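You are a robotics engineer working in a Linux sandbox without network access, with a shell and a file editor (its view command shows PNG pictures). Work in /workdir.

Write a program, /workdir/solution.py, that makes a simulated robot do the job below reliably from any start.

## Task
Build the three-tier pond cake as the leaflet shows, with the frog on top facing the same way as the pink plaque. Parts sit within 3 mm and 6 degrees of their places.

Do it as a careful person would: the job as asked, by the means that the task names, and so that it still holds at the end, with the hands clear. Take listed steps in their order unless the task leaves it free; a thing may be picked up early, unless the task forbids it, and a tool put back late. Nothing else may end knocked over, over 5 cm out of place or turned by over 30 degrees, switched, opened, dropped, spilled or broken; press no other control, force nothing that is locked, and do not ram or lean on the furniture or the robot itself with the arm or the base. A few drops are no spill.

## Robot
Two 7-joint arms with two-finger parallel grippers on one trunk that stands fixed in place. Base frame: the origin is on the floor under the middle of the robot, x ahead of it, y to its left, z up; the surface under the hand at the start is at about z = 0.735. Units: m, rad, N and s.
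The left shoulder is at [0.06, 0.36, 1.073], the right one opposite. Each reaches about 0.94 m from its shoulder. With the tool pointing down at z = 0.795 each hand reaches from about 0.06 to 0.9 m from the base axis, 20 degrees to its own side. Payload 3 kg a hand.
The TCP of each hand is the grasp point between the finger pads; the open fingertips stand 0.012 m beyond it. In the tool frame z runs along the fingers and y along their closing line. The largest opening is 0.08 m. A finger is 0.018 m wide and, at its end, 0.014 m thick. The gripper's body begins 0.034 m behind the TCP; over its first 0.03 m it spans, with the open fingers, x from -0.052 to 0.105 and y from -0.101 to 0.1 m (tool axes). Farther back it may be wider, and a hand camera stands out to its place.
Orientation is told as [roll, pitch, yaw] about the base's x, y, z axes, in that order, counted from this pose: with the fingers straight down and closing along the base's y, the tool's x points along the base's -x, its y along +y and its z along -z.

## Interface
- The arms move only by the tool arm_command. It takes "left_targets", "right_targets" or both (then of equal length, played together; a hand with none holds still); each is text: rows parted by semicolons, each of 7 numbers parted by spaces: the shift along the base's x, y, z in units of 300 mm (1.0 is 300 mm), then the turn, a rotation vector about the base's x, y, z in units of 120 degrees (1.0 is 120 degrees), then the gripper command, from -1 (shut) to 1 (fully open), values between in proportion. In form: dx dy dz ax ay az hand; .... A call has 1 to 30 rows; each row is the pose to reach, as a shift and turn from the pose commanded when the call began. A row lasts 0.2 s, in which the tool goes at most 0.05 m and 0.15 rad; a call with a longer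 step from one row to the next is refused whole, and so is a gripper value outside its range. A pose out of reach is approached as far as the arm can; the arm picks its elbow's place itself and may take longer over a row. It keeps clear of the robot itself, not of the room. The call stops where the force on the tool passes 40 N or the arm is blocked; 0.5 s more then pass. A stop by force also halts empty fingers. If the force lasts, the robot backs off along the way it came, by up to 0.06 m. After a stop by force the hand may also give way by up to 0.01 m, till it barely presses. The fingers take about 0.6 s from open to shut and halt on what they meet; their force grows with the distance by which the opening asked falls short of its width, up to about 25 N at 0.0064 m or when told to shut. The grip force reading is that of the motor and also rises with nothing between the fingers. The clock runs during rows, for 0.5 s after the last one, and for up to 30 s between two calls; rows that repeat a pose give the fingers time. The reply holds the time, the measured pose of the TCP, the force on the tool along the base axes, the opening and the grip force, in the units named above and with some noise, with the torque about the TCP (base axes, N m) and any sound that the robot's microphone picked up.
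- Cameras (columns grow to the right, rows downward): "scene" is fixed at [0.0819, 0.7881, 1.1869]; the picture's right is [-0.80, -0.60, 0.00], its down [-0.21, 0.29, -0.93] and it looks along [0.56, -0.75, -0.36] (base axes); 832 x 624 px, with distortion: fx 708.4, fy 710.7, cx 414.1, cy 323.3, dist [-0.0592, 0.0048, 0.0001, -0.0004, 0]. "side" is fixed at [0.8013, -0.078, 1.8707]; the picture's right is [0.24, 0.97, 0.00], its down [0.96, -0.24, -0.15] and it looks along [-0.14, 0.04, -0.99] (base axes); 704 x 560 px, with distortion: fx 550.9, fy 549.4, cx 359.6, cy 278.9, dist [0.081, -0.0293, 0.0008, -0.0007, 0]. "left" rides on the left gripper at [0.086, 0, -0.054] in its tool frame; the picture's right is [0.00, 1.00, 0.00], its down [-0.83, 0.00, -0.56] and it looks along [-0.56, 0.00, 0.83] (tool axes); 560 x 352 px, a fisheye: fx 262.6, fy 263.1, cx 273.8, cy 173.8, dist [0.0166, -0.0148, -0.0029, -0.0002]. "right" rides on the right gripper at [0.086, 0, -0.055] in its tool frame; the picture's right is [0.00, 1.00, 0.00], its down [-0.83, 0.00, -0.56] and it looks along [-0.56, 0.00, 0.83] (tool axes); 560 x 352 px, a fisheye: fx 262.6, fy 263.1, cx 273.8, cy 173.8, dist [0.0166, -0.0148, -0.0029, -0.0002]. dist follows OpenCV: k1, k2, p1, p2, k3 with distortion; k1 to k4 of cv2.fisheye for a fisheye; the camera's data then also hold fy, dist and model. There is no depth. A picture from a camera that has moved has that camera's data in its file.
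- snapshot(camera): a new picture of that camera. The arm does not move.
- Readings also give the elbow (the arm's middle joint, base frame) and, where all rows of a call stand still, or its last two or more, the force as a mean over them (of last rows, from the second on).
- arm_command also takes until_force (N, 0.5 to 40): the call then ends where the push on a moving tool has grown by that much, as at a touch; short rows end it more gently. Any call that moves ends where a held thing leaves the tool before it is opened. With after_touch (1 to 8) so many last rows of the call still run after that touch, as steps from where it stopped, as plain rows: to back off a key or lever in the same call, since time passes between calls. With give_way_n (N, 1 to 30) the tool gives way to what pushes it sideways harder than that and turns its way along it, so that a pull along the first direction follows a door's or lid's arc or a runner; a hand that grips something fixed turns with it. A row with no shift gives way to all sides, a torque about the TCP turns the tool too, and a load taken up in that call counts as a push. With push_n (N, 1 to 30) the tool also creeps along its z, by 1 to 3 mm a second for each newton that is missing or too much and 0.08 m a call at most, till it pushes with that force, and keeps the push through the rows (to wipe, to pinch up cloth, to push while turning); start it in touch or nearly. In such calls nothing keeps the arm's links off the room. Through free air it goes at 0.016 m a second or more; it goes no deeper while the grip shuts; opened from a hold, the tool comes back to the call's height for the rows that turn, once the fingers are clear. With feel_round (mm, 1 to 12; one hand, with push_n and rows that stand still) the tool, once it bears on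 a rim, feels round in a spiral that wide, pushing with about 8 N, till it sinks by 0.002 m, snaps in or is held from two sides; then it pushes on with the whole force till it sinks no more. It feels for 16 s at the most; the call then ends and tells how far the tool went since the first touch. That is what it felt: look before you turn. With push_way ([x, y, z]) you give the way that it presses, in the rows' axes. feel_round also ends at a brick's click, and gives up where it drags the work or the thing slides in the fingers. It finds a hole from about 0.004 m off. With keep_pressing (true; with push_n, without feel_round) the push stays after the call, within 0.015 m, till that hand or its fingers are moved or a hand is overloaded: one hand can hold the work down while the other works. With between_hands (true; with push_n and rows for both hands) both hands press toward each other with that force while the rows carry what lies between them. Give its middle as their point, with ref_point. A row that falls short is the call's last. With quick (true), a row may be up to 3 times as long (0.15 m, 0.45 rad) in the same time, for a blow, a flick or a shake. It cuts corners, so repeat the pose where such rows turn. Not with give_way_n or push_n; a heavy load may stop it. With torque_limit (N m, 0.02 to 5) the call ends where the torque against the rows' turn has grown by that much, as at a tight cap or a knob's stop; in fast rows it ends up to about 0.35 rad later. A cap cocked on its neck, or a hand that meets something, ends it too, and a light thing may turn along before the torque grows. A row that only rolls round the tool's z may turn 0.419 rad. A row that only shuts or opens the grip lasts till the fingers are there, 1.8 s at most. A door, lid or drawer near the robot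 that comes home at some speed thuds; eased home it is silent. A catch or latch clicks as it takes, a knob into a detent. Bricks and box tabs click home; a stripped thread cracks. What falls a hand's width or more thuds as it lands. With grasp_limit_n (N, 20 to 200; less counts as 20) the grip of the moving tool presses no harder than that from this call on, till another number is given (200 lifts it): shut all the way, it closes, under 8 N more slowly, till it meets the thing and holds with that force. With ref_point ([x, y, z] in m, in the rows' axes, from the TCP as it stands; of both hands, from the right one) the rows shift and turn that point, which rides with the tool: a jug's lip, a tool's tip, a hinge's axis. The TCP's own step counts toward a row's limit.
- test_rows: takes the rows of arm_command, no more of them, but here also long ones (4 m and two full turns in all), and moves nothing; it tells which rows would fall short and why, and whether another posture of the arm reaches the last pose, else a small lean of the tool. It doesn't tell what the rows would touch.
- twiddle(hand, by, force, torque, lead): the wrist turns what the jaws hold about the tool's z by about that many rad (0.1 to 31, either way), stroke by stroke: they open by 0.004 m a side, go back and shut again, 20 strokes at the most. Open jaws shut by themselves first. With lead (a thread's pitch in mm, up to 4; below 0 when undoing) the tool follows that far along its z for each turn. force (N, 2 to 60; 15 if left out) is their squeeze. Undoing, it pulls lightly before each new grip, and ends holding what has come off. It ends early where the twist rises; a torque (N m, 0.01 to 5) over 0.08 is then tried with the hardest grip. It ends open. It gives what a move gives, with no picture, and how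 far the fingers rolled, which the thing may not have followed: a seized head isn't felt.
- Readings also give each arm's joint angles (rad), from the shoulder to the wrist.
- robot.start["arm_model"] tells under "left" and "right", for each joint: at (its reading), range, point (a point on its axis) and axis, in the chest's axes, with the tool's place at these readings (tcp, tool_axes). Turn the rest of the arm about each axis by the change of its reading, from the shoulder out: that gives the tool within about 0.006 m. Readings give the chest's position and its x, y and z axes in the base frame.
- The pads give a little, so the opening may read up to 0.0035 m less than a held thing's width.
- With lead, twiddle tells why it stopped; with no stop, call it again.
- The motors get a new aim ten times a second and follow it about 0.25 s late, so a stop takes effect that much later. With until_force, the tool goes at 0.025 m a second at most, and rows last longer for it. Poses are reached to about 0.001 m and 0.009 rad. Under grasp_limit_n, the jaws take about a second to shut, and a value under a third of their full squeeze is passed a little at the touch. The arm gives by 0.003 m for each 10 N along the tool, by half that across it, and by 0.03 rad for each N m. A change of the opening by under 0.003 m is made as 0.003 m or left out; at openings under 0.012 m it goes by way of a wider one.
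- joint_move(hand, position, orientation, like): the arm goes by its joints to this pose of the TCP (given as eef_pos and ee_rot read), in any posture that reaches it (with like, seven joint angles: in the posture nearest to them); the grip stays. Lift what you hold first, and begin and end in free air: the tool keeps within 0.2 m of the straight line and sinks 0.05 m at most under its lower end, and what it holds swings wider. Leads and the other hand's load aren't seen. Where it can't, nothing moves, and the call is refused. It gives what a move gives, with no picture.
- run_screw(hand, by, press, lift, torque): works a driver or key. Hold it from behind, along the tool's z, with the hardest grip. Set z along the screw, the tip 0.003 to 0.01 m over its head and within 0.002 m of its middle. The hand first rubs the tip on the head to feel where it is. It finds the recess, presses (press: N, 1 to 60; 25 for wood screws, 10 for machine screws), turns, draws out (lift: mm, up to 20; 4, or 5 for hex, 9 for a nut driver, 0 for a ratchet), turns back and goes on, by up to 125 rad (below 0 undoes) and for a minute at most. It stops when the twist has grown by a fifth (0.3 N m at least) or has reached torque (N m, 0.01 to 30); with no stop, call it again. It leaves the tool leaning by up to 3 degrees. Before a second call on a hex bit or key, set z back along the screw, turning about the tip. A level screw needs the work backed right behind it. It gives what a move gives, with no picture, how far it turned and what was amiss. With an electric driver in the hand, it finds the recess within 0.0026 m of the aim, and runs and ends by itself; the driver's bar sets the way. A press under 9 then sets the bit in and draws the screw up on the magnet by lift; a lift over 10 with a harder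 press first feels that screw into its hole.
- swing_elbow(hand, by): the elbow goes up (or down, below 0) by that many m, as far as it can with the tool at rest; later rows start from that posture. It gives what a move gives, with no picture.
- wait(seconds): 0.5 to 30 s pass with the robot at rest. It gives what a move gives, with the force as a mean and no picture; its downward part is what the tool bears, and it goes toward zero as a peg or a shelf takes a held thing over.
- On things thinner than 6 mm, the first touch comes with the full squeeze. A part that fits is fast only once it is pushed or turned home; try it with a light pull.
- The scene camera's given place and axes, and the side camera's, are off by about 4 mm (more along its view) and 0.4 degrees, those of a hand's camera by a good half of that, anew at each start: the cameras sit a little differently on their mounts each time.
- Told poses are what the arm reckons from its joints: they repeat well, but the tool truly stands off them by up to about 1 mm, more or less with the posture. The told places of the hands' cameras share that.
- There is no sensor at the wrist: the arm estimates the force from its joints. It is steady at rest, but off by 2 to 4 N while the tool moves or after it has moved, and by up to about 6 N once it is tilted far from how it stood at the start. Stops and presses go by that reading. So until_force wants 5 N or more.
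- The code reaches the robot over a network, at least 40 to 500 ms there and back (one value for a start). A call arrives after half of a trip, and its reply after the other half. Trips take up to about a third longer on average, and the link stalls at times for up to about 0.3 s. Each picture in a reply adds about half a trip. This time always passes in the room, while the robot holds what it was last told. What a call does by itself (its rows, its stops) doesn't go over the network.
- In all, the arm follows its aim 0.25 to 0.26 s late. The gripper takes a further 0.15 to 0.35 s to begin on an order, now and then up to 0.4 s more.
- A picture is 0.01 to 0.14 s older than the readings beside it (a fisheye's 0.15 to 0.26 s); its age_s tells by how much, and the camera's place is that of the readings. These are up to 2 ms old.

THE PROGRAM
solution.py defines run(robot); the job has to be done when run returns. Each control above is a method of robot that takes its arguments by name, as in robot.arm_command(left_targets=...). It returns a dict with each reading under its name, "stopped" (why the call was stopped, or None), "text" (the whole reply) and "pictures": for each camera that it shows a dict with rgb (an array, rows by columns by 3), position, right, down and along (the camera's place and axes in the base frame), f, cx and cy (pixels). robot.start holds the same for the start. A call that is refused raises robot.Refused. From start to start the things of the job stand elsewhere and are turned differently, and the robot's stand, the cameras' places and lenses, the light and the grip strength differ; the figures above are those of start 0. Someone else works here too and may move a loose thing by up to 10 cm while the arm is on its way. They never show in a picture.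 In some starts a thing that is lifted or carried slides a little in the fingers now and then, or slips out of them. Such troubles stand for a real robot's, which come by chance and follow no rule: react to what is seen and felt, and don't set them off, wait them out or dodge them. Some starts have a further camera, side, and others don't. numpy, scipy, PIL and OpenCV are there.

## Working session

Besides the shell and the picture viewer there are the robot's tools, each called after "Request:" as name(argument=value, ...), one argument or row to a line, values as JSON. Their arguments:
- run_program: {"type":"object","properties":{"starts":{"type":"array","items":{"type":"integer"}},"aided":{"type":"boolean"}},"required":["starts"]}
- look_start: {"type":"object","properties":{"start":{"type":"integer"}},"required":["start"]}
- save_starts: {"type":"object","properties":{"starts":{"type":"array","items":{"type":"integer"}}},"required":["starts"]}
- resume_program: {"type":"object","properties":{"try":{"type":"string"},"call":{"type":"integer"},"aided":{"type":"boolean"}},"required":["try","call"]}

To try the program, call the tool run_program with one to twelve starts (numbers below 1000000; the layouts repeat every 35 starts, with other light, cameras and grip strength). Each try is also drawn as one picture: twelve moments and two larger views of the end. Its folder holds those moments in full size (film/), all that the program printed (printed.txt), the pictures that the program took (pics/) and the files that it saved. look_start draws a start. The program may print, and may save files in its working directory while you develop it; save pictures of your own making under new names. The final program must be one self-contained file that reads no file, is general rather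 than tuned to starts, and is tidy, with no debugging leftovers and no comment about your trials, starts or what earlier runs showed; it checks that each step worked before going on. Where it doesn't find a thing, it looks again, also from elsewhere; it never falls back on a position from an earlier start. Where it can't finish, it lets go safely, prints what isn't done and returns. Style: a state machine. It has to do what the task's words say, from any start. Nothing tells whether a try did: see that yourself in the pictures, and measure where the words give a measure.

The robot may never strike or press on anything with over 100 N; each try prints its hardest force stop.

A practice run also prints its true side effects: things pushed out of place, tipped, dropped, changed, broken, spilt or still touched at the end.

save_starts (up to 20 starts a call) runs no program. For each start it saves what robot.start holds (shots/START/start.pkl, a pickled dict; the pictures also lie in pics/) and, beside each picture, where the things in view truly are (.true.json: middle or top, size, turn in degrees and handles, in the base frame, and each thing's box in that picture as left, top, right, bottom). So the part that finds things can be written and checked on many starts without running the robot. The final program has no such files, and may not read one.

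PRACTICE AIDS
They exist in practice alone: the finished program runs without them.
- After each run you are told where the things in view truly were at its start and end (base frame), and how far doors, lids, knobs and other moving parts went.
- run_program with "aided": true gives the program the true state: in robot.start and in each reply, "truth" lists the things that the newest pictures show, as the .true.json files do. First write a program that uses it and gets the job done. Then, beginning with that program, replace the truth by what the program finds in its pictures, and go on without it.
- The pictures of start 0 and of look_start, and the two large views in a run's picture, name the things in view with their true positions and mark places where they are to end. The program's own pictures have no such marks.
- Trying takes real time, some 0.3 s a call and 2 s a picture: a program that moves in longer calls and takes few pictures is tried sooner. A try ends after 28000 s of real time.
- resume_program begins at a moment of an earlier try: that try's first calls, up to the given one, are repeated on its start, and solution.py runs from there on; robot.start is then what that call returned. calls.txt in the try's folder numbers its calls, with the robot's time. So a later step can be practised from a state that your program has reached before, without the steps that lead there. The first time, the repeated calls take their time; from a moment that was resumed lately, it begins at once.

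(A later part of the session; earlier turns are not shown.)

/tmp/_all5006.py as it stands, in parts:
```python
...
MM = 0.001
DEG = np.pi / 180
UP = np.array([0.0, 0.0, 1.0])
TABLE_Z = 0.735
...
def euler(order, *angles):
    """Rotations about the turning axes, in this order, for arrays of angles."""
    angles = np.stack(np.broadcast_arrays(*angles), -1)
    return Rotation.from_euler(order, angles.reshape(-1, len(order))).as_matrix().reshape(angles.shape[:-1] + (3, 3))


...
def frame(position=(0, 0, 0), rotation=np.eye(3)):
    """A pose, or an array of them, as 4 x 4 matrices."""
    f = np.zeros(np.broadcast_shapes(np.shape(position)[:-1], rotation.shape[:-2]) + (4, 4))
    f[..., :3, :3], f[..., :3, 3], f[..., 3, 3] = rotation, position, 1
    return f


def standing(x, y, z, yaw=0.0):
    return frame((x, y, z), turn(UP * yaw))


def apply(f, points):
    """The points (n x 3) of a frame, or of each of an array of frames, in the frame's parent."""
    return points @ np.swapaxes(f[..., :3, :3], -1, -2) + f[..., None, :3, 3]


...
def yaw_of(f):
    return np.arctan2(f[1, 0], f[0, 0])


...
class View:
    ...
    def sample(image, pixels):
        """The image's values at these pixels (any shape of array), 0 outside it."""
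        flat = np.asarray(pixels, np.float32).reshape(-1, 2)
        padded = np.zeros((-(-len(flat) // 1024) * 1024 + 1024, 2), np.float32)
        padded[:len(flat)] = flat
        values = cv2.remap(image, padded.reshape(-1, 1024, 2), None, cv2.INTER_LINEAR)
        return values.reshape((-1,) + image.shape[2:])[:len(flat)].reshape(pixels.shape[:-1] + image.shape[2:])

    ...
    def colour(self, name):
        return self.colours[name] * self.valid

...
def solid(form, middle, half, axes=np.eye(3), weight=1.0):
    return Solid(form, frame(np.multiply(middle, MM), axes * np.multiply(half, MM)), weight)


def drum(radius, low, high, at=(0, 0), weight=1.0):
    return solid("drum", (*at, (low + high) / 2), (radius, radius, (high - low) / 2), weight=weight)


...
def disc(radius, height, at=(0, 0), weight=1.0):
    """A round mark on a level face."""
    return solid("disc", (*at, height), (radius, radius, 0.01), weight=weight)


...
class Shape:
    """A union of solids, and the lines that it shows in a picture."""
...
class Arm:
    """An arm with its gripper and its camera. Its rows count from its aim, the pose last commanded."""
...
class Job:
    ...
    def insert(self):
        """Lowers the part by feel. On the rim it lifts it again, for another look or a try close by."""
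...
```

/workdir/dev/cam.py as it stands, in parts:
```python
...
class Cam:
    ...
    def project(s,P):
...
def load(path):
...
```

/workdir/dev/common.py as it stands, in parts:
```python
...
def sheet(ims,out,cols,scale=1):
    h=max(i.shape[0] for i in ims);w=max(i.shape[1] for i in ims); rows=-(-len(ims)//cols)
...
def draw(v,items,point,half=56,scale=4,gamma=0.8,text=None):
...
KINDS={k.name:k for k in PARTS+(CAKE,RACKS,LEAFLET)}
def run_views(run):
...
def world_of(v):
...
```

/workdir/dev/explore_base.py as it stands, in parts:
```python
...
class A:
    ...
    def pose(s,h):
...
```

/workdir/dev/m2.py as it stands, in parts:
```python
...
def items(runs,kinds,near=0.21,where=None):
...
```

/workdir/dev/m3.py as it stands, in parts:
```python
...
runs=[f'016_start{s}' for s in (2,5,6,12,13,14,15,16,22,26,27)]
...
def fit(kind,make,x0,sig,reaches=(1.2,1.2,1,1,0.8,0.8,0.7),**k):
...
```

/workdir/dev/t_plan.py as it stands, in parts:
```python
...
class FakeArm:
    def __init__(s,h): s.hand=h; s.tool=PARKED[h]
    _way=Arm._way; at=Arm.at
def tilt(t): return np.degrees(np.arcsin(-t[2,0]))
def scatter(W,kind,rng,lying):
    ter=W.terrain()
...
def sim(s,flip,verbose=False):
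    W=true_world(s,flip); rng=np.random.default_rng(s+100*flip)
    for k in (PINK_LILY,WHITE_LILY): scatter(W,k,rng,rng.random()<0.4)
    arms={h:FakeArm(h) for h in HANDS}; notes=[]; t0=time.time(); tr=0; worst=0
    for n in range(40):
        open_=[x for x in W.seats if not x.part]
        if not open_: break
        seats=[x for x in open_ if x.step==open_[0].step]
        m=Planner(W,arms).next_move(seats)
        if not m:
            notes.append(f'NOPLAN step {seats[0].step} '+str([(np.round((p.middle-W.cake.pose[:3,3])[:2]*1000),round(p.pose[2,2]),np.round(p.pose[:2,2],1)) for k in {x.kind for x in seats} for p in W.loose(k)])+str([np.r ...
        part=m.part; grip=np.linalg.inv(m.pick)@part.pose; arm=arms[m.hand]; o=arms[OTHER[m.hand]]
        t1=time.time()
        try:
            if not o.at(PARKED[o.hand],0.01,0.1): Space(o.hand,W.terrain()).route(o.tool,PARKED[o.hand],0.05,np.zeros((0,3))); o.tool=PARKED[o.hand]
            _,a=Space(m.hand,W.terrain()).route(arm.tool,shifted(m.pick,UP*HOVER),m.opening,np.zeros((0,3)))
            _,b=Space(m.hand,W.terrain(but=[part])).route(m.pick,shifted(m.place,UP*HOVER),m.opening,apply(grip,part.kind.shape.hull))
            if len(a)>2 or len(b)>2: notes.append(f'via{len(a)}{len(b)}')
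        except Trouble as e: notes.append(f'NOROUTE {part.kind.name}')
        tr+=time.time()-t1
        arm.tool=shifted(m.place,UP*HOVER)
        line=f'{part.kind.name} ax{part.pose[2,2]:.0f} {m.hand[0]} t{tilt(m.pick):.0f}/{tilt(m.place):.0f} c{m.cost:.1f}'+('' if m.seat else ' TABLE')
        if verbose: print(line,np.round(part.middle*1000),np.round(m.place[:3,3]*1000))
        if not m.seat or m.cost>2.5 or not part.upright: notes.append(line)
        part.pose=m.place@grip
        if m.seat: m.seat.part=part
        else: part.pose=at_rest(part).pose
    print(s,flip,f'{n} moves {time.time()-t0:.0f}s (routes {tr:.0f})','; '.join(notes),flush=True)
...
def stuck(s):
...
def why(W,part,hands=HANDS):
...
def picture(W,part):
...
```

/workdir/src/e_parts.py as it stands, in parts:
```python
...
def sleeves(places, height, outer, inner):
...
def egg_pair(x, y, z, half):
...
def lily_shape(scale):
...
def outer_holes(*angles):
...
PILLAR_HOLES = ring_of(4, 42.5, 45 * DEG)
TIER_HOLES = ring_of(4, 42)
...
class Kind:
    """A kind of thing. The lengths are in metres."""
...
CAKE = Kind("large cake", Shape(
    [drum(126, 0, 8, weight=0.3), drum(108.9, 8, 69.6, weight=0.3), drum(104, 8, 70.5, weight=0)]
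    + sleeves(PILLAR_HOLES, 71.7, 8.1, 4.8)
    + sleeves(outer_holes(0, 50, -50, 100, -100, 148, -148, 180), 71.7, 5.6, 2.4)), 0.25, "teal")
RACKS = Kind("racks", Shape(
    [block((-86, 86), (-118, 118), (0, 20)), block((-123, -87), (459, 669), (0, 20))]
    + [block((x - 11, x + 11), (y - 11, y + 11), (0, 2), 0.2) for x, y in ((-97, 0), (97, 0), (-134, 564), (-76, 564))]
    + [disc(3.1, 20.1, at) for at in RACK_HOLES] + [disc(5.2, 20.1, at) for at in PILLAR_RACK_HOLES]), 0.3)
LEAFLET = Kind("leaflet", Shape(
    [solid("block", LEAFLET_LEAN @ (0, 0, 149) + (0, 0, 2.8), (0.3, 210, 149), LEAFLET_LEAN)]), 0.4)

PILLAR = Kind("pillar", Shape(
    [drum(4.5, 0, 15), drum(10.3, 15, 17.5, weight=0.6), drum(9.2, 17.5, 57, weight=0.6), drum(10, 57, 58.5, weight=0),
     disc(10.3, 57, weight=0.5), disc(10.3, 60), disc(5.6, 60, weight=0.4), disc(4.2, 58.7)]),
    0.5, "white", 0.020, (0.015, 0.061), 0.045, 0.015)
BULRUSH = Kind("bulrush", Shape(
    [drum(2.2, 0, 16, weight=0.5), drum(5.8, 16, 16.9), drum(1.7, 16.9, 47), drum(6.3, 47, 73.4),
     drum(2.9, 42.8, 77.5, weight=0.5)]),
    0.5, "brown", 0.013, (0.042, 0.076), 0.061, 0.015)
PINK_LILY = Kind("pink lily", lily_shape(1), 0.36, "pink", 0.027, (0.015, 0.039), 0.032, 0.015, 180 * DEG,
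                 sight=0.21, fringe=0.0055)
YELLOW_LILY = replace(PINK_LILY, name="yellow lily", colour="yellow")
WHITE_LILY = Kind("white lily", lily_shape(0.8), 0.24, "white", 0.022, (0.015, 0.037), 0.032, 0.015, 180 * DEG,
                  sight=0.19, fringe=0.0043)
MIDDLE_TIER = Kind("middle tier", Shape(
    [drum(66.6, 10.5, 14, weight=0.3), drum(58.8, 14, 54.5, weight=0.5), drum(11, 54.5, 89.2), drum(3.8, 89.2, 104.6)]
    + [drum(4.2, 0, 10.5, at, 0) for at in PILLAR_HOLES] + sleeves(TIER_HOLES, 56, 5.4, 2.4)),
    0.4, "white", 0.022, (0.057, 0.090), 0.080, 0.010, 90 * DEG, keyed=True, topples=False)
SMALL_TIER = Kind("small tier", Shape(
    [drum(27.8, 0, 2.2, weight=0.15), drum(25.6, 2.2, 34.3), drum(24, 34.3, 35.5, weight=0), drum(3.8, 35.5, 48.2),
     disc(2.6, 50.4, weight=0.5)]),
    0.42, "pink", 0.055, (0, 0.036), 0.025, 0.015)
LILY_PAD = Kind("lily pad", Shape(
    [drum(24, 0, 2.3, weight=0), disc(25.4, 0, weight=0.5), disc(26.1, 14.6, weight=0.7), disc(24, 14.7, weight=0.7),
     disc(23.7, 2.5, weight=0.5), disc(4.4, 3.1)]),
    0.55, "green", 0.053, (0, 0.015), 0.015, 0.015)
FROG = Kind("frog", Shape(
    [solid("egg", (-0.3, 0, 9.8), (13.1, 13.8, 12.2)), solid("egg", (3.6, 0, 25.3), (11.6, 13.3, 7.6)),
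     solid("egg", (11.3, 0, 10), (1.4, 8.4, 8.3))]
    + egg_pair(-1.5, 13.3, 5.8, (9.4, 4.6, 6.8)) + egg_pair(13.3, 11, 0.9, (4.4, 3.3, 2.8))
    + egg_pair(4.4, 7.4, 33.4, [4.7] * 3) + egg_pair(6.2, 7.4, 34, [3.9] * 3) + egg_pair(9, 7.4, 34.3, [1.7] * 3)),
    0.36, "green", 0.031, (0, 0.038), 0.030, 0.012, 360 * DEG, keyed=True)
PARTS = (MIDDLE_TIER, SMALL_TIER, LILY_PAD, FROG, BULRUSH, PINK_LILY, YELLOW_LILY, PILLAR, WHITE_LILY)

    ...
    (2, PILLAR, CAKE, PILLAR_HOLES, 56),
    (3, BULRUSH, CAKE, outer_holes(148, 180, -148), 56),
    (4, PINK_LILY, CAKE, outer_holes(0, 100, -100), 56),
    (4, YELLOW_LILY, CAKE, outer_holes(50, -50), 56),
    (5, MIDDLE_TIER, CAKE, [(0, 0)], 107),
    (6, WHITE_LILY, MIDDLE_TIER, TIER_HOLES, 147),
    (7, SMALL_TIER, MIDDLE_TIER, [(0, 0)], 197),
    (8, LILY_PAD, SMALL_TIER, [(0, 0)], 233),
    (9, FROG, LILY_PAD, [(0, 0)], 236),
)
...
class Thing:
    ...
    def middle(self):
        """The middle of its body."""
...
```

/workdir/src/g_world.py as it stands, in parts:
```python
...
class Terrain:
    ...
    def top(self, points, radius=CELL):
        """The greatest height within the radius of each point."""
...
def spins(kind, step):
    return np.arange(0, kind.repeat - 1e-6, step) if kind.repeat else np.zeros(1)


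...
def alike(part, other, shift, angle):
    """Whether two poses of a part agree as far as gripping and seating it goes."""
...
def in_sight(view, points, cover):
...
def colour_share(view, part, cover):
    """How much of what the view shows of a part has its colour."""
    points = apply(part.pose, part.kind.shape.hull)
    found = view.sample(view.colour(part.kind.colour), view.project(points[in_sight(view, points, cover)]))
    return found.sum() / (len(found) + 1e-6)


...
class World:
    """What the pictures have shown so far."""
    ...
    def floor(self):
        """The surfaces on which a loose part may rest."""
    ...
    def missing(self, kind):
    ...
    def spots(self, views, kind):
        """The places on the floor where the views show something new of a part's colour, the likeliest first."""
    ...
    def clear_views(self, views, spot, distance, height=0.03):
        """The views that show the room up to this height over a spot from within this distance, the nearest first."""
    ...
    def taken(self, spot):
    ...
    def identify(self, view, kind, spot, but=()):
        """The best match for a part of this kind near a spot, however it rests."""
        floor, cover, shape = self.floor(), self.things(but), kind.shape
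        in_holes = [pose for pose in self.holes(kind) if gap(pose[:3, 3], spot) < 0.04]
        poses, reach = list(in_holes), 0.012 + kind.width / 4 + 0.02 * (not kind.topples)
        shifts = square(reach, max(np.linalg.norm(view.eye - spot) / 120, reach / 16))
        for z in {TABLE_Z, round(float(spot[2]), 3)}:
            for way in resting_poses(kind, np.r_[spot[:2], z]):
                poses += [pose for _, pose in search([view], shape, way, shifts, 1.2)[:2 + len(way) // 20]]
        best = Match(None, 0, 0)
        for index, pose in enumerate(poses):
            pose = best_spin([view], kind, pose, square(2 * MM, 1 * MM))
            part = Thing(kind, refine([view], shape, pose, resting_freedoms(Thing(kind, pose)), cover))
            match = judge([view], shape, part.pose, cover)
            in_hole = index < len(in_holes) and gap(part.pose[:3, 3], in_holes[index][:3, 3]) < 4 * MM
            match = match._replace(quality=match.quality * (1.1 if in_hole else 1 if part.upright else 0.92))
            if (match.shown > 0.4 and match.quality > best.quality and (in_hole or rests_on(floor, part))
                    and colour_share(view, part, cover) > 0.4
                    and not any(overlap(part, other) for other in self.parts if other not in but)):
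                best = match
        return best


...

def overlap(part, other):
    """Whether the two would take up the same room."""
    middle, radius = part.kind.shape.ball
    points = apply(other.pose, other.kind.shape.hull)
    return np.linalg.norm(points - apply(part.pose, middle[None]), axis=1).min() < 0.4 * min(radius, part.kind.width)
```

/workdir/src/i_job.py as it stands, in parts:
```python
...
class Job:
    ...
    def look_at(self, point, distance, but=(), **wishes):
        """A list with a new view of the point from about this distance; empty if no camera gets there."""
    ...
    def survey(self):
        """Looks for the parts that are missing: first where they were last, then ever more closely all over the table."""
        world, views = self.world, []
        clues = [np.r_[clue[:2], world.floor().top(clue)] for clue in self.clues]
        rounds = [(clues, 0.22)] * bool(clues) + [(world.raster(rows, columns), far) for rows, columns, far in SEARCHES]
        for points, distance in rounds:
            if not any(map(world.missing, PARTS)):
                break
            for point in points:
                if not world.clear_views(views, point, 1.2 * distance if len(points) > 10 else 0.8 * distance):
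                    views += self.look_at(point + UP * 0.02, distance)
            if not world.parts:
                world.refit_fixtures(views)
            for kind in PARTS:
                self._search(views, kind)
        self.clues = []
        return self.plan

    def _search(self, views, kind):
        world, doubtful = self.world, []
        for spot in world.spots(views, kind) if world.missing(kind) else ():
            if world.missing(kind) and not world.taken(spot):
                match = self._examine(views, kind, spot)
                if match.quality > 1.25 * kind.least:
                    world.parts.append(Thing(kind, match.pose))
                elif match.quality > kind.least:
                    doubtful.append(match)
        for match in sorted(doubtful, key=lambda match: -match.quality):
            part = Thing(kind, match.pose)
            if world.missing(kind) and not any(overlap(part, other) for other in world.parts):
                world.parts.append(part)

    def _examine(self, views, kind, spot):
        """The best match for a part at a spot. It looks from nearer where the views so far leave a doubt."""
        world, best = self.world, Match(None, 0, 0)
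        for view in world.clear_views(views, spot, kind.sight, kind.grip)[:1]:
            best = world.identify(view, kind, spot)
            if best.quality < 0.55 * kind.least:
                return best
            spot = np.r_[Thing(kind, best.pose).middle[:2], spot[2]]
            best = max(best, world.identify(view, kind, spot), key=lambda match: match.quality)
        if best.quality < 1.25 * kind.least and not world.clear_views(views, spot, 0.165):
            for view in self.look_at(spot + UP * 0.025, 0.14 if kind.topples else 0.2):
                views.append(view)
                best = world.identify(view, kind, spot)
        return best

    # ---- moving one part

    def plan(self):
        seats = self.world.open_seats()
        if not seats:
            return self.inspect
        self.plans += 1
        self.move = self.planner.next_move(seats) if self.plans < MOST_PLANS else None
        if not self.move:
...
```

View /workdir/pics/tmp.png

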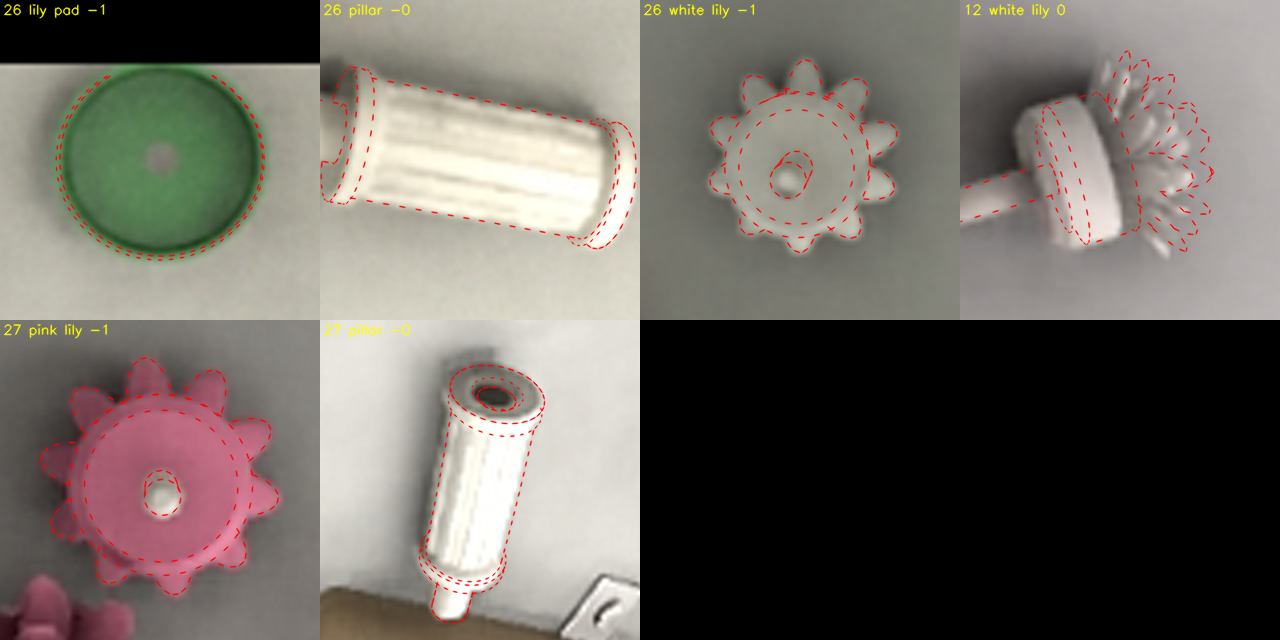

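```bash
cd /workdir && export OPENBLAS_NUM_THREADS=1; cat > /tmp/a.py <<'E'
import sys; sys.path.insert(0,'/workdir/dev')
import m3
from m3 import *
m3.runs[:]=['016_start5','016_start27']
def frog(p):
    (bx,bz,ba,bb,bc, hx,hz,ha,hb,hc, lx,ly,lz,la,lb,lc, fx,fy,fz, ex,ey,ez,er, wx,wz,wr, px,pz,pr)=p
    return Shape([solid("egg",(bx,0,bz),(ba,bb,bc)),solid("egg",(hx,0,hz),(ha,hb,hc)),solid("egg",(11.3,0,11),(1.4,8.4,8.3))]
      +egg_pair(lx,ly,lz,(la,lb,lc))+egg_pair(fx,fy,fz,(4.4,3.3,2.8))+egg_pair(ex,ey,ez,[er]*3)+egg_pair(wx,ey,wz,[wr]*3)+egg_pair(px,ey,pz,[pr]*3))
fit(FROG,frog,(-0.3,10.8,13.1,13.8,12.2, 3.6,26.3,11.6,13.3,7.6, -1.5,13.3,6.8,9.4,4.6,6.8, 13.3,11,1.9, 4.4,7.4,34.4,4.7, 6.2,35,3.9, 9,35.3,1.7),0.5,reaches=(2,1.5,1.5,1.2,1,1,0.8),out='tmp_f.png',half=56,sc=4,n=3)
m3.runs[:]=['016_start6','016_start16','016_start26']
fit(PILLAR,pillar,(4,15.5,10.3,18,9.2,57.6,10.3,60.7,5.6,4.2,59.3),0.3,out='tmp_p.png',half=56,sc=4,n=3)
E
python /tmp/a.py; python -c "
from PIL import Image
a=[Image.open(f'pics/tmp_{k}.png') for k in 'fp']
W=Image.new('RGB',(1344,896)); W.paste(a[0],(0,0)); W.paste(a[1],(0,448)); W.save('pics/tmp.png')"
```

```text
frog [-0.3 10.8 13.2 14.1 12.4  3.5 26.4 11.6 13.2  7.6 -1.6 13.5  7.   9.3  4.4  6.9 13.4 11.1  1.9  4.3  7.4 34.9  4.7  6.2 35.2  3.9  8.8 35.   1.8]
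   016_start5 dev [0.4 0.2 0.4 0.1] toward eye [-0.3 -0.1 -0.3 -0. ] q [8.5 9.  8.1 8.6]
   016_start27 dev [0.2 0.2 0.1 0.1] toward eye [0.2 0.1 0.1 0.1] q [7.4 7.4 6.  6.7]
pillar [ 4.  16.  10.3 17.6 10.1 60.2 10.4 60.5  5.6  4.2 59.3]
   016_start6 dev [0.1 0.1 0.1 0.1] toward eye [-0.1  0.1  0.1  0. ] q [10.9 11.7 13.6 12.3]
   016_start16 dev [0.2 0.2 0.1 0. ] toward eye [-0.2  0.   0.1 -0. ] q [13.2 10.7 11.7 12.3]
   016_start26 dev [0.2 0.4 0.2 0.1] toward eye [-0.  -0.3 -0.1  0.1] q [13.5 12.7 13.8 13. ]
```

View /workdir/pics/tmp.png

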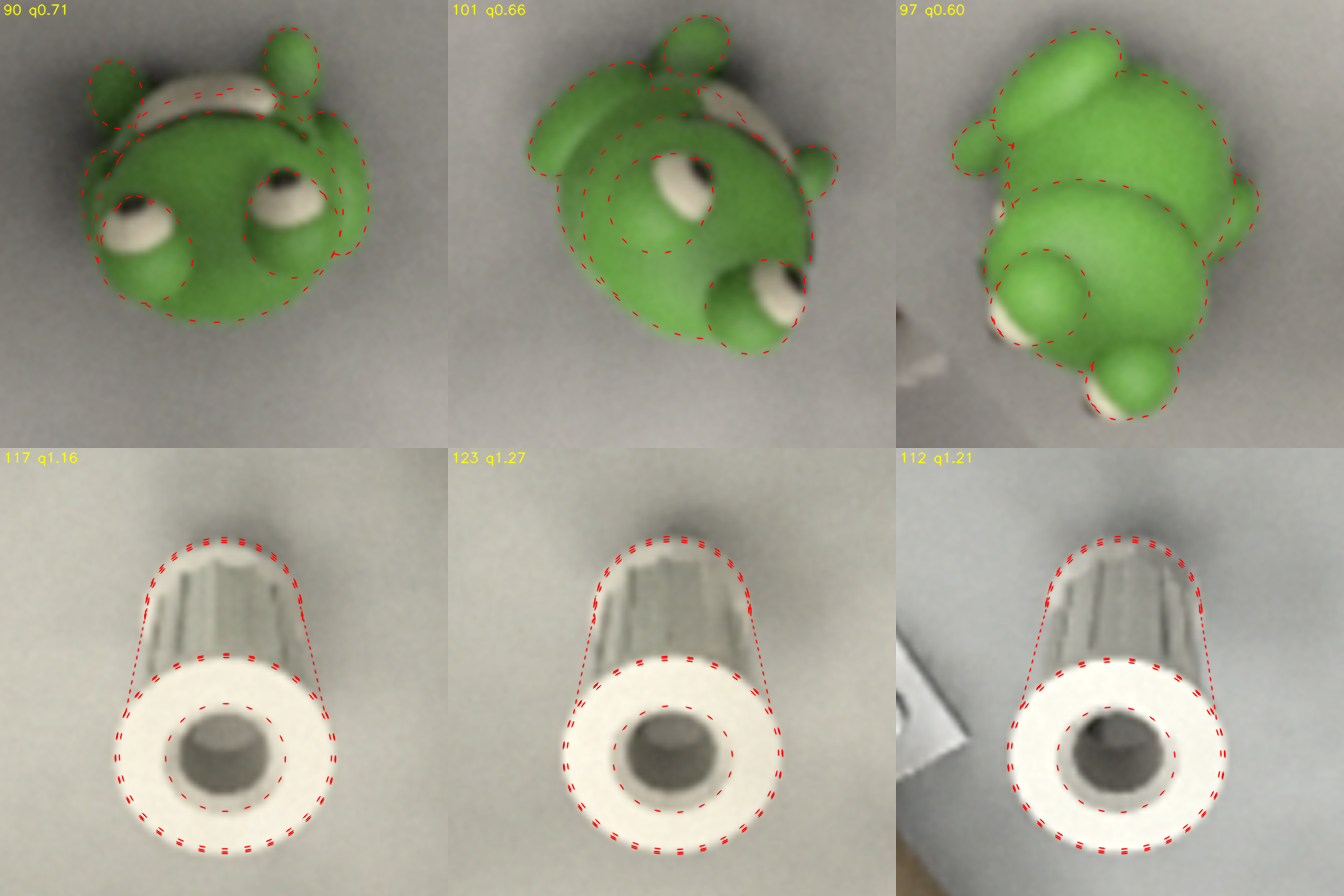

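```bash
cd /workdir && export OPENBLAS_NUM_THREADS=1; python - <<'E'
s=open('src/e_parts.py').read()
a=s.index('PILLAR = Kind('); b=s.index('PARTS = (')
s=s[:a]+'''PILLAR = Kind("pillar", Shape(
    [drum(4.2, 0, 16), drum(10.3, 16, 18, weight=0.6), drum(9.2, 18, 57.8, weight=0.6), drum(10, 57.8, 59.1, weight=0),
     disc(10.3, 57.8, weight=0.5), disc(10.4, 60.6), disc(5.6, 60.6, weight=0.4), disc(4.2, 59.3)]),
    0.5, "white", 0.020, (0.016, 0.061), 0.045, 0.016)
BULRUSH = Kind("bulrush", Shape(
    [drum(2.2, 0, 16, weight=0.5), drum(5.8, 16, 16.9), drum(1.7, 16.9, 47), drum(6.3, 47, 73.4),
     drum(2.9, 42.8, 77.5, weight=0.5)]),
    0.5, "brown", 0.013, (0.043, 0.077), 0.062, 0.015)
PINK_LILY = Kind("pink lily", lily_shape(1), 0.38, "pink", 0.027, (0.016, 0.039), 0.032, 0.016, 180 * DEG,
                 sight=0.21, fringe=0.0055)
YELLOW_LILY = replace(PINK_LILY, name="yellow lily", colour="yellow")
WHITE_LILY = Kind("white lily", lily_shape(0.8), 0.27, "white", 0.022, (0.016, 0.037), 0.032, 0.016, 180 * DEG,
                  sight=0.19, fringe=0.0043)
MIDDLE_TIER = Kind("middle tier", Shape(
    [drum(66.6, 10.5, 14, weight=0.3), drum(58.8, 14, 54.5, weight=0.5), drum(11, 54.5, 89.2), drum(3.8, 89.2, 104.6)]
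    + [drum(4.2, 0, 10.5, at, 0) for at in PILLAR_HOLES] + sleeves(TIER_HOLES, 56, 5.4, 2.4)),
    0.4, "white", 0.022, (0.055, 0.089), 0.080, 0.010, 90 * DEG, keyed=True, topples=False)
SMALL_TIER = Kind("small tier", Shape(
    [drum(27.8, 0, 2.2, weight=0.15), drum(25.6, 2.2, 34.3), drum(24, 34.3, 35.5, weight=0), drum(3.8, 35.5, 48.2),
     disc(2.6, 50.4, weight=0.5)]),
    0.42, "pink", 0.055, (0, 0.036), 0.025, 0.015)
LILY_PAD = Kind("lily pad", Shape(
    [drum(24, 0, 2.3, weight=0), disc(25.4, 0, weight=0.5), disc(26.1, 14.6, weight=0.7), disc(24, 14.7, weight=0.7),
     disc(23.7, 2.5, weight=0.5), disc(4.4, 3.1), disc(4.4, 0)]),
    0.55, "green", 0.053, (0, 0.015), 0.015, 0.015)
FROG = Kind("frog", Shape(
    [solid("egg", (-0.3, 0, 10.8), (13.2, 14.1, 12.4)), solid("egg", (3.5, 0, 26.4), (11.6, 13.2, 7.6)),
     solid("egg", (11.3, 0, 11), (1.4, 8.4, 8.3))]
    + egg_pair(-1.6, 13.5, 7, (9.3, 4.4, 6.9)) + egg_pair(13.4, 11.1, 1.9, (4.4, 3.3, 2.8))
    + egg_pair(4.3, 7.4, 34.8, [4.7] * 3) + egg_pair(6.2, 7.4, 35.2, [3.9] * 3) + egg_pair(8.8, 7.4, 35.1, [1.8] * 3)),
    0.38, "green", 0.031, (0, 0.039), 0.030, 0.012, 360 * DEG, keyed=True)
'''+s[b:]
s=s.replace("outer_holes(148, 180, -148), 56)","outer_holes(148, 180, -148), 57)").replace("[(0, 0)], 107)","[(0, 0)], 106.5)").replace("TIER_HOLES, 147)","TIER_HOLES, 146.5)").replace("[(0, 0)], 197)","[(0, 0)], 196.5)").replace("[(0, 0)], 233)","[(0, 0)], 232.5)").replace("[(0, 0)], 236)","[(0, 0)], 235.5)")
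open('src/e_parts.py','w').write(s)
s=open('src/g_world.py').read()
a=s.index('def overlap(')
s=s[:a]+'''def overlap(part, other):
    """Whether the part's middle lies in the other's body."""
    x, y, z = apply(np.linalg.inv(other.pose), part.middle[None])[0]
    low, high = other.kind.body
    return np.hypot(x, y) < other.kind.width / 2 + part.kind.width / 4 and low - 6 * MM < z < high + 3 * MM
'''
s=s.replace("(1.1 if in_hole else 1 if part.upright else 0.92)","(1.1 if in_hole else np.interp(part.pose[2, 2], (-1, 0, 1), (0.75, 0.92, 1)))")
open('src/g_world.py','w').write(s)
E
cat > dev/t_id.py <<'E'
from common import *
# identify each known part from the recorded views; and the best false matches
import collections
Q=collections.defaultdict(list); F=collections.defaultdict(list)
for s in sys.argv[1:]:
    V,L=run_views('016_start'+s); views=[v for v in V.values() if v.tag[0]=='survey']
    last=list(V.values())[-1]; first=[v for v in V.values() if v.tag[0]=='close'][0]; W=world_of(first)
    parts=list(W.parts)
    for p in parts:
        W.parts=[o for o in parts if o is not p and np.linalg.norm(o.middle-p.middle)>0.005]
        spot=np.r_[p.middle[:2]+0.005,W.floor().top(p.middle)]
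        for v in W.clear_views(views,spot,p.kind.sight,p.kind.grip)[:1]:
            m=W.identify(v,p.kind,spot); 
            ok=m.pose is not None and alike(Thing(p.kind,m.pose),p,0.004,0.3)
            Q[p.kind.name].append((round(m.quality,2),s,round(p.pose[2,2]),'' if ok else 'DIFF%s'%(m.pose is not None and round(m.pose[2,2]))))
    W.parts=parts
    for k in (WHITE_LILY,PILLAR,FROG,PINK_LILY):
        for spot in W.spots(views,k)[:8]:
            if not W.taken(spot):
                for v in W.clear_views(views,spot,k.sight,k.grip)[:1]: F[k.name].append((round(W.identify(v,k,spot).quality,2),s,np.round(spot[:2]*1000).astype(int).tolist()))
for k,v in Q.items(): v.sort(); print(k,' '.join(f'{q}({s},{z}{d})' for i,(q,s,z,d) in enumerate(v) if i<5 or d or z!=1),'med',v[len(v)//2][0])
for k,v in F.items(): print('FALSE',k,[(float(q),s,p) for q,s,p in sorted(v)[::-1][:4]])
E
python dev/t_id.py 2 5 6 12 13 > /tmp/o1 & python dev/t_id.py 14 15 16 22 26 27 > /tmp/o2; wait; cat /tmp/o1 /tmp/o2
```

```text
middle tier 0.67(5,1DIFF1) 0.68(12,1) 0.73(6,1DIFF1) 0.75(2,1) 0.81(13,1) med 0.73
small tier 0.82(5,1) 0.84(2,1) 0.92(12,1) 0.95(6,1) 1.03(13,1) med 0.92
lily pad 0.83(13,1) 0.84(5,1) 0.86(2,1) 0.87(6,1) 0.93(12,1) med 0.86
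frog 0.52(6,1) 0.58(13,1) 0.58(2,1) 0.6(5,1) 0.8(12,1) med 0.58
bulrush 0.66(6,1) 0.87(13,1) 0.91(5,1) 0.93(5,1) 1.06(2,1) med 1.16
pink lily 0.49(13,1) 0.5(13,1) 0.5(2,1) 0.54(6,1) 0.57(6,1) 0.72(2,0) med 0.63
yellow lily 0.52(6,1) 0.59(13,1) 0.59(5,1) 0.6(2,1) 0.67(12,1) med 0.68
pillar 0.75(5,0) 0.79(12,1) 0.82(13,1) 0.86(6,1) 0.93(6,1) med 0.99
white lily 0.34(6,1) 0.35(2,1) 0.35(6,0) 0.36(2,1) 0.37(5,1) 0.38(6,0) 0.45(12,0) med 0.44
FALSE white lily [(0.27, '12', [721, -463]), (0.23, '5', [517, 201]), (0.22, '2', [469, -263]), (0.2, '5', [461, -303])]
FALSE pillar [(0.44, '12', [445, 257]), (0.36, '13', [593, 253]), (0.31, '6', [545, 257]), (0.29, '13', [549, 41])]
FALSE pink lily [(0.0, '5', [753, -3]), (0.0, '2', [697, -159]), (0.0, '13', [569, -335]), (0.0, '12', [441, -439])]
FALSE frog [(0.26, '13', [549, 149]), (0.17, '6', [489, -59]), (0.0, '5', [393, -175])]
middle tier 0.69(27,1) 0.7(22,1DIFF1) 0.72(16,1) 0.76(26,1DIFF1) 0.84(14,1) 0.92(15,1DIFF1) med 0.76
small tier 0(14,1DIFFFalse) 0.9(27,1) 0.91(16,1) 0.96(26,1) 0.98(15,1) med 0.96
lily pad 0.86(16,1) 0.88(26,-1DIFF1) 0.88(27,1) 0.93(22,1) 0.94(14,1) med 0.93
frog 0.47(15,1) 0.53(16,1) 0.57(27,1) 0.63(22,1) 0.69(26,1) med 0.63
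bulrush 0.87(22,1) 1.0(15,1) 1.01(14,1) 1.03(16,1) 1.09(15,1) med 1.21
pink lily 0.52(16,1) 0.57(16,1) 0.57(16,1) 0.59(27,1) 0.61(22,1) 0.71(27,-1) med 0.63
yellow lily 0.5(16,1) 0.51(26,1) 0.52(16,1) 0.52(22,1) 0.54(22,1) 0.55(15,0) 0.68(14,0) med 0.58
pillar 0.76(26,0) 0.85(27,0) 0.95(26,1) 0.98(16,1) 1.03(14,1) med 1.08
white lily 0.19(16,0DIFF-1) 0.31(22,1) 0.31(27,1) 0.33(26,1) 0.37(16,0) 0.49(14,0) 0.51(22,0) 0.58(26,-1) med 0.44
FALSE white lily [(0.29, '16', [609, -539]), (0.2, '26', [597, 317]), (0.2, '22', [489, 237]), (0.16, '16', [737, -303])]
FALSE pillar [(1.26, '16', [521, 161]), (0.98, '14', [453, -71]), (0.36, '15', [493, 257]), (0.28, '27', [577, -367])]
FALSE frog [(0.0, '15', [425, -63]), (0.0, '14', [481, -367])]
FALSE pink lily [(0.15, '26', [813, -187]), (0.0, '27', [781, -547]), (0.0, '26', [833, -319]), (0.0, '26', [817, -291])]
```

```bash
cd /workdir && export OPENBLAS_NUM_THREADS=1; cat > /tmp/a.py <<'E'
import sys; sys.path.insert(0,'/workdir/dev')
from common import *
ims=[]
for s,extra in (('12',[(721,-463)]),('22',[]),('27',[]),('26',[]),('16',[(609,-539)]),('6',[]),('14',[])):
    V,L=run_views('016_start'+s); views=[v for v in V.values() if v.tag[0]=='survey']
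    first=[v for v in V.values() if v.tag[0]=='close'][0]; W=world_of(first); parts=list(W.parts)
    for p,spot in [(p,np.r_[p.middle[:2]+0.005,W.floor().top(p.middle)]) for p in parts if p.kind is WHITE_LILY or s=='14' and p.kind is SMALL_TIER]+[(None,np.r_[np.array(e)/1000,TABLE_Z]) for e in extra]:
        W.parts=[o for o in parts if o is not p]; k=p.kind if p else WHITE_LILY
        for v in W.clear_views(views,spot,k.sight,k.grip)[:1]:
            m=W.identify(v,k,spot)
            if m.quality<0.36: ims.append(draw(v,[(k.shape,m.pose if m.pose is not None else p.pose)],spot+UP*0.025,40,3,text=f'{s} {v.call} q{m.quality:.2f} d{np.linalg.norm(v.eye-spot)*1000:.0f}'))
sheet(ims,'tmp.png',5)
E
python /tmp/a.py
```

```text
(no output)
```

View /workdir/pics/tmp.png

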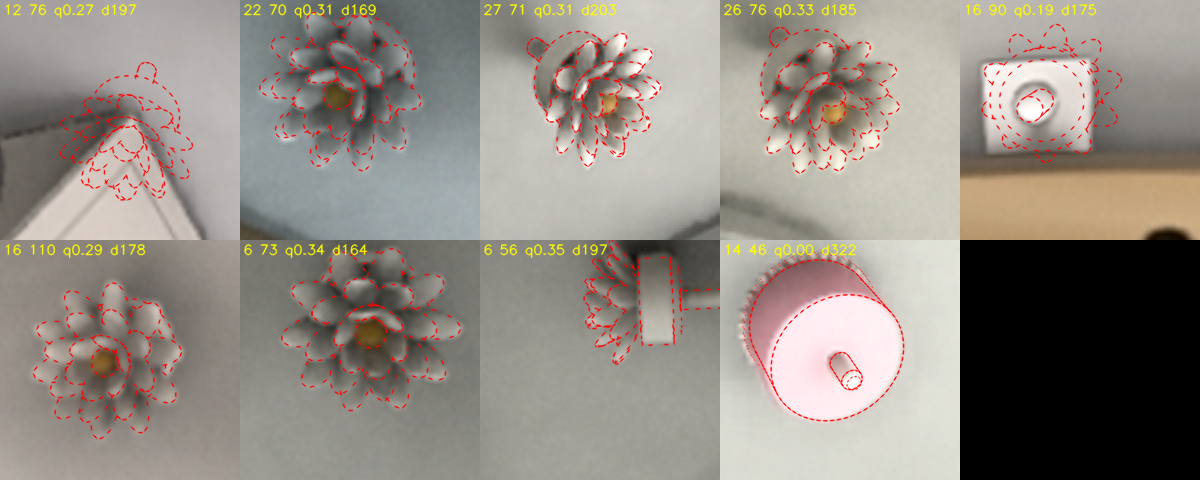

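```bash
cd /workdir && export OPENBLAS_NUM_THREADS=1; python - <<'E'
s=open('src/g_world.py').read()
s=s.replace('''    return np.arange(0, kind.repeat - 1e-6, step) if kind.repeat else np.zeros(1)''','''    """Turns of a part about its axis, to either side, that cover all its looks."""
    count = max(round(kind.repeat / step), 1)
    return (np.arange(count) - count // 2) * kind.repeat / count''')
s=s.replace('''    """How much of what the view shows of a part has its colour."""
    points = apply(part.pose, part.kind.shape.hull)
    found = view.sample(view.colour(part.kind.colour), view.project(points[in_sight(view, points, cover)]))
    return found.sum() / (len(found) + 1e-6)''','''    """How much of what the view shows of a part has its colour; where it is dazzlingly bright, that can't be told."""
    points = apply(part.pose, part.kind.shape.hull)
    pixels = view.project(points[in_sight(view, points, cover)])
    found = view.sample(view.colour(part.kind.colour), pixels)
    return found.sum() / (np.maximum(found, view.sample(view.rgb, pixels).max(1) < 250).sum() + 1e-6)''')
open('src/g_world.py','w').write(s)
s=open('src/i_job.py').read()
a=s.index('    def _search('); b=s.index('    # ---- moving one part')
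s=s[:a]+'''    def _examine(self, views, kind, spot):
        """The part at a spot, or None. A doubtful match counts if a close look from another side bears it out."""
        world, first, yaw = self.world, None, None
        for view in world.clear_views(views, spot, kind.sight, kind.grip)[:1]:
            match = world.identify(view, kind, spot)
            if match.quality < 0.55 * kind.least:
                return None
            spot = np.r_[Thing(kind, match.pose).middle[:2], spot[2]]
            match = max(match, world.identify(view, kind, spot), key=lambda match: match.quality)
            first, yaw = Thing(kind, match.pose), yaw_of(view.tool) + np.pi / 2
            if match.quality > 1.25 * kind.least:
                return first
        for view in self.look_at(spot + UP * 0.025, 0.13 if kind.topples else 0.2, yaw=yaw):
            views.append(view)
            match = world.identify(view, kind, spot)
            if match.quality > kind.least * (1 if first and alike(Thing(kind, match.pose), first, 4 * MM, 15 * DEG) else 1.25):
                return Thing(kind, match.pose)
        return None

'''+s[b:]
s=s.replace('''            for kind in PARTS:
                self._search(views, kind)
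''','''            for kind in filter(world.missing, PARTS):
                for spot in world.spots(views, kind):
                    if world.missing(kind) and not world.taken(spot) and (part := self._examine(views, kind, spot)):
                        world.parts.append(part)
''')
s=s.replace('''            if match.quality > kind.least * (1 if first and alike(Thing(kind, match.pose), first, 4 * MM, 15 * DEG) else 1.25):
                return Thing(kind, match.pose)
''','''            if match.quality > kind.least:
                second = Thing(kind, match.pose)
                if match.quality > 1.25 * kind.least or first and alike(second, first, 4 * MM, 15 * DEG):
                    return second
''')
open('src/i_job.py','w').write(s)
E
cat > dev/layouts.py <<'E'
from common import *
from cam import truth as load_truth
NAME={'cake pillar':PILLAR,'lily pad':LILY_PAD,'middle cake tier':MIDDLE_TIER,'pink sugar lily':PINK_LILY,'small cake tier':SMALL_TIER,'sugar frog':FROG,'white sugar lily':WHITE_LILY,'yellow sugar lily':YELLOW_LILY}
def true_thing(t,flip=False):
    kind=NAME[t['name']]; h=t['size'][2]
    R=euler('ZY',(t['yaw']+90+180*flip)*DEG,t['tilt']*DEG) if t['tilt']>5 else euler('Z',(t['yaw']-90)*DEG)
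    return Thing(kind,frame(np.array(t['centre'])-R[:,2]*h/2,R))
def guessed_world(s,flip=False):
    T=load_truth(s); c=[t for t in T if 'large' in t['name']][0]
    cake=Thing(CAKE,standing(*c['centre'][:2],TABLE_Z,(c['yaw']-90)*DEG))
    r,l=pickle.load(open(f'/tmp/fix{s}.pkl','rb'))
    W=World(cake,Thing(RACKS,r),Thing(LEAFLET,l))
    W.parts=[true_thing(t,flip) for t in T if t['name'] in NAME]
    W.parts+=[Thing(BULRUSH,r@standing(0.064,y,0.006)) for y in(-0.096,-0.032,0.032)]
    return W
def seen_world(s):
    """the first complete survey of this layout in the newest run that has one"""
    for d in sorted(glob.glob('/workdir/runs/*_start*'),reverse=True):
        if int(d.split('start')[1])%35!=s: continue
        for f in sorted(glob.glob(d+'/world_*.pkl'),key=lambda f:int(f.split('_')[-1][:-4])):
            T=[Thing(KINDS[n],p) for n,p in pickle.load(open(f,'rb'))[0]]
            if len(T)==23:
                W=World(*T[:3]); W.parts=T[3:]
                if '016_' in d:
                    P=[p for p in W.parts if p.kind is PILLAR]
                    if s==14: P[2].pose=standing(0.453,-0.071,TABLE_Z)
                    if s==16: P[3].pose=standing(0.519,0.163,TABLE_Z); W.parts[-1].pose=standing(0.609,-0.541,TABLE_Z)
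                    if s==26: W.parts[2].pose=standing(*W.parts[2].pose[:2,3],TABLE_Z)
                return W
def true_world(s,flip=False): return seen_world(s) or guessed_world(s,flip)
E
python - <<'E'
s=open('/workdir/dev/t_plan.py').read()
s=s.replace("    _way=Arm._way; at=Arm.at","    at=Arm.at")
s=s.replace("for k in (PINK_LILY,WHITE_LILY): scatter(W,k,rng,rng.random()<0.4)","for k in (PINK_LILY,WHITE_LILY):\n        if W.missing(k): scatter(W,k,rng,rng.random()<0.4)")
open('/workdir/dev/t_plan.py','w').write(s)
E
ls /tmp/fix*.pkl | wc -l; (python dev/t_plan.py 0 0 2 5 6 12 13 > /tmp/o1 2>&1 & python dev/t_plan.py 0 14 15 16 22 26 27 > /tmp/o2 2>&1; wait); cut -c1-700 /tmp/o1 /tmp/o2
```

```text
35
0 0 20 moves 13s (routes 3) 
2 0 21 moves 14s (routes 3) pink lily ax-0 r t-0/-0 c1.5 TABLE; pink lily ax0 r t-36/54 c1.3; white lily ax1 r t-36/-36 c3.0
5 0 20 moves 11s (routes 3) pillar ax-0 l t-50/40 c1.4; via34
6 0 22 moves 16s (routes 3) white lily ax0 r t-44/-44 c5.0 TABLE; white lily ax0 r t-36/54 c1.1; white lily ax0 r t-0/-0 c1.0 TABLE; white lily ax0 r t22/-68 c1.3; small tier ax1 l t-36/-36 c3.4
12 0 20 moves 11s (routes 3) white lily ax0 r t-36/54 c1.5; white lily ax1 l t-36/-36 c4.0; NOROUTE frog
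13 0 20 moves 12s (routes 3) pink lily ax1 r t-50/-50 c2.5
14 0 17 moves 14s (routes 2) yellow lily ax0 r t-24/-24 c3.0 TABLE; yellow lily ax0 r t-44/46 c1.5; NOPLAN step 6 [(array([ 159., -261.]), 0, array([1. , 0.3]))][array([42.,  0.])]
15 0 21 moves 15s (routes 3) yellow lily ax-0 r t-0/-0 c1.9 TABLE; yellow lily ax0 r t-36/54 c1.3; small tier ax1 l t29/29 c2.9
16 0 21 moves 15s (routes 3) white lily ax0 r t12/12 c2.7 TABLE; white lily ax0 r t-24/66 c0.8; NOROUTE white lily
22 0 16 moves 11s (routes 2) NOPLAN step 6 [(array([  41., -135.]), 0, array([-0.7,  0.7]))][array([42.,  0.])]
26 0 39 moves 63s (routes 5) pillar ax-0 l t-0/-0 c1.5 TABLE; pillar ax0 l t-24/66 c1.9; white lily ax-1 r t-36/-36 c2.0 TABLE; white lily ax-1 r t-24/-24 c1.0 TABLE; white lily ax-1 r t-24/-24 c1.0 TABLE; white lily ax-1 r t-24/-24 c1.0 TABLE; white lily ax-1 r t-24/-24 c1.0 TABLE; white lily ax-1 r t-24/-24 c1.0 TABLE; white lily ax-1 r t-24/-24 c1.0 TABLE; white lily ax-1 r t-24/-24 c1.0 TABLE; white lily ax-1 r t-24/-24 c1.0 TABLE; white lily ax-1 r t-24/-24 c1.0 TABLE; white lily ax-1 r t-24/-24 c1.0 TABLE; white lily ax-1 r t-24/-24 c1.0 TABLE; white lily ax-1 r t-24/-24 c1.0 TABLE; white lily ax-1 r t-24/-24 c1.0 TABLE; white lily ax-1 r t-24/-24 c1.0 TABLE; white lily ax-1 r t-24/-24
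27 0 39 moves 35s (routes 5) pillar ax-0 l t-44/46 c1.6; pink lily ax-1 r t-24/-24 c3.5 TABLE; pink lily ax-1 r t-24/-24 c3.2 TABLE; pink lily ax-1 l t-24/-24 c1.8 TABLE; pink lily ax-1 l t22/22 c2.4 TABLE; pink lily ax-1 l t-0/-0 c0.6 TABLE; pink lily ax-1 l t-24/-24 c1.8 TABLE; pink lily ax-1 l t22/22 c2.4 TABLE; pink lily ax-1 l t-0/-0 c0.6 TABLE; pink lily ax-1 l t-24/-24 c1.8 TABLE; pink lily ax-1 l t22/22 c2.4 TABLE; pink lily ax-1 l t-0/-0 c0.6 TABLE; pink lily ax-1 l t-24/-24 c1.8 TABLE; pink lily ax-1 l t22/22 c2.4 TABLE; pink lily ax-1 l t-0/-0 c0.6 TABLE; pink lily ax-1 l t-24/-24 c1.8 TABLE; pink lily ax-1 l t22/22 c2.4 TABLE; pink lily ax-1 l t-0/-0 c0.6 TABLE; pink lily ax-1 l 
```

```bash
cd /workdir && export OPENBLAS_NUM_THREADS=1; cat > /tmp/a.py <<'E'
import sys; sys.path.insert(0,'/workdir/dev')
from t_plan import *
for s in (14,22):
    W,seats,parts=stuck(s); print(s,[np.round(p.middle*1000) for p in parts]); why(W,parts[0]); 
    globals()['im%d'%s]=picture(W,parts[0])
W=true_world(27); p=[p for p in W.parts if p.pose[2,2]<-0.7][0]; p.pose[:2,3]=(0.55,0.25); W.parts=[p]
why(W,p)
sheet([im14,im22],'tmp.png',2)
E
python /tmp/a.py
```

```text
14 [array([ 794., -241.,  746.])]
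right
  -0 F F F - F F F F
 -12 F F F - F F F F
  12 F F F - F F F F
 -24 - F - - - - F F
  22 F - F - F - F F
  29 - - F - - - F -
 -36 - - - F - - F F
  36 - - F - - - F -
 -44 - F - F - - F F
 -50 - - - - - - F F
22 [array([ 677., -165.,  746.])]
left
  -0 - - - - - - - -
 -12 F - F - - - - -
  12 - F - F - F - -
 -24 F - F - - - - -
  22 - F - F - F - -
  29 - F - - - F - -
 -36 - - - - F - - -
  36 - - - - - F - -
 -44 - - - - F - - -
 -50 - - - - F - - -
right
  -0 F F F F F F - F
 -12 F F F F F F - F
  12 F F F F F - - F
 -24 F F - F F F - F
  22 F F F - F - F -
  29 F - F F F - F -
 -36 F F F F F F - F
  36 F - F - F - F -
 -44 F F F F F F - -
 -50 F F F - F F F -
left
  -0 FFFFFFF---FFFFFFFFFFFFFF
 -12 FFFFFFF---------FFFFFFFF
  12 ----------FFFFFFFFF-----
 -24 FFFFFFFF--FFF--FFFFFFFFF
  22 F--------FFFFFFFFFFF---F
  29 ---------FFFFFFFFFFFF---
 -36 FFFFFFFF-F---F-FFFFFFFFF
  36 ---------FFFFFFFFFFF-F--
 -44 FFFFFFFFF-----FFFFFFFFFF
 -50 FFFFFFFFF-----FFFFFFFFFF
right
  -0 FFFFFFFFFFFFFFFFF----FFF
 -12 ---------FFFFFFFF---FFF-
  12 FFFFFFFFFFF----------FFF
 -24 ----------FFFFFF---FFF--
  22 FFFFFFFFFF------------FF
  29 FF-FFFFFFF------------FF
 -36 ----------FFFF----FFFF--
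  36 FF----FFFF-------------F
 -44 ----------FFFF-F--FFF---
 -50 ----------FFFF---FFFF---
```

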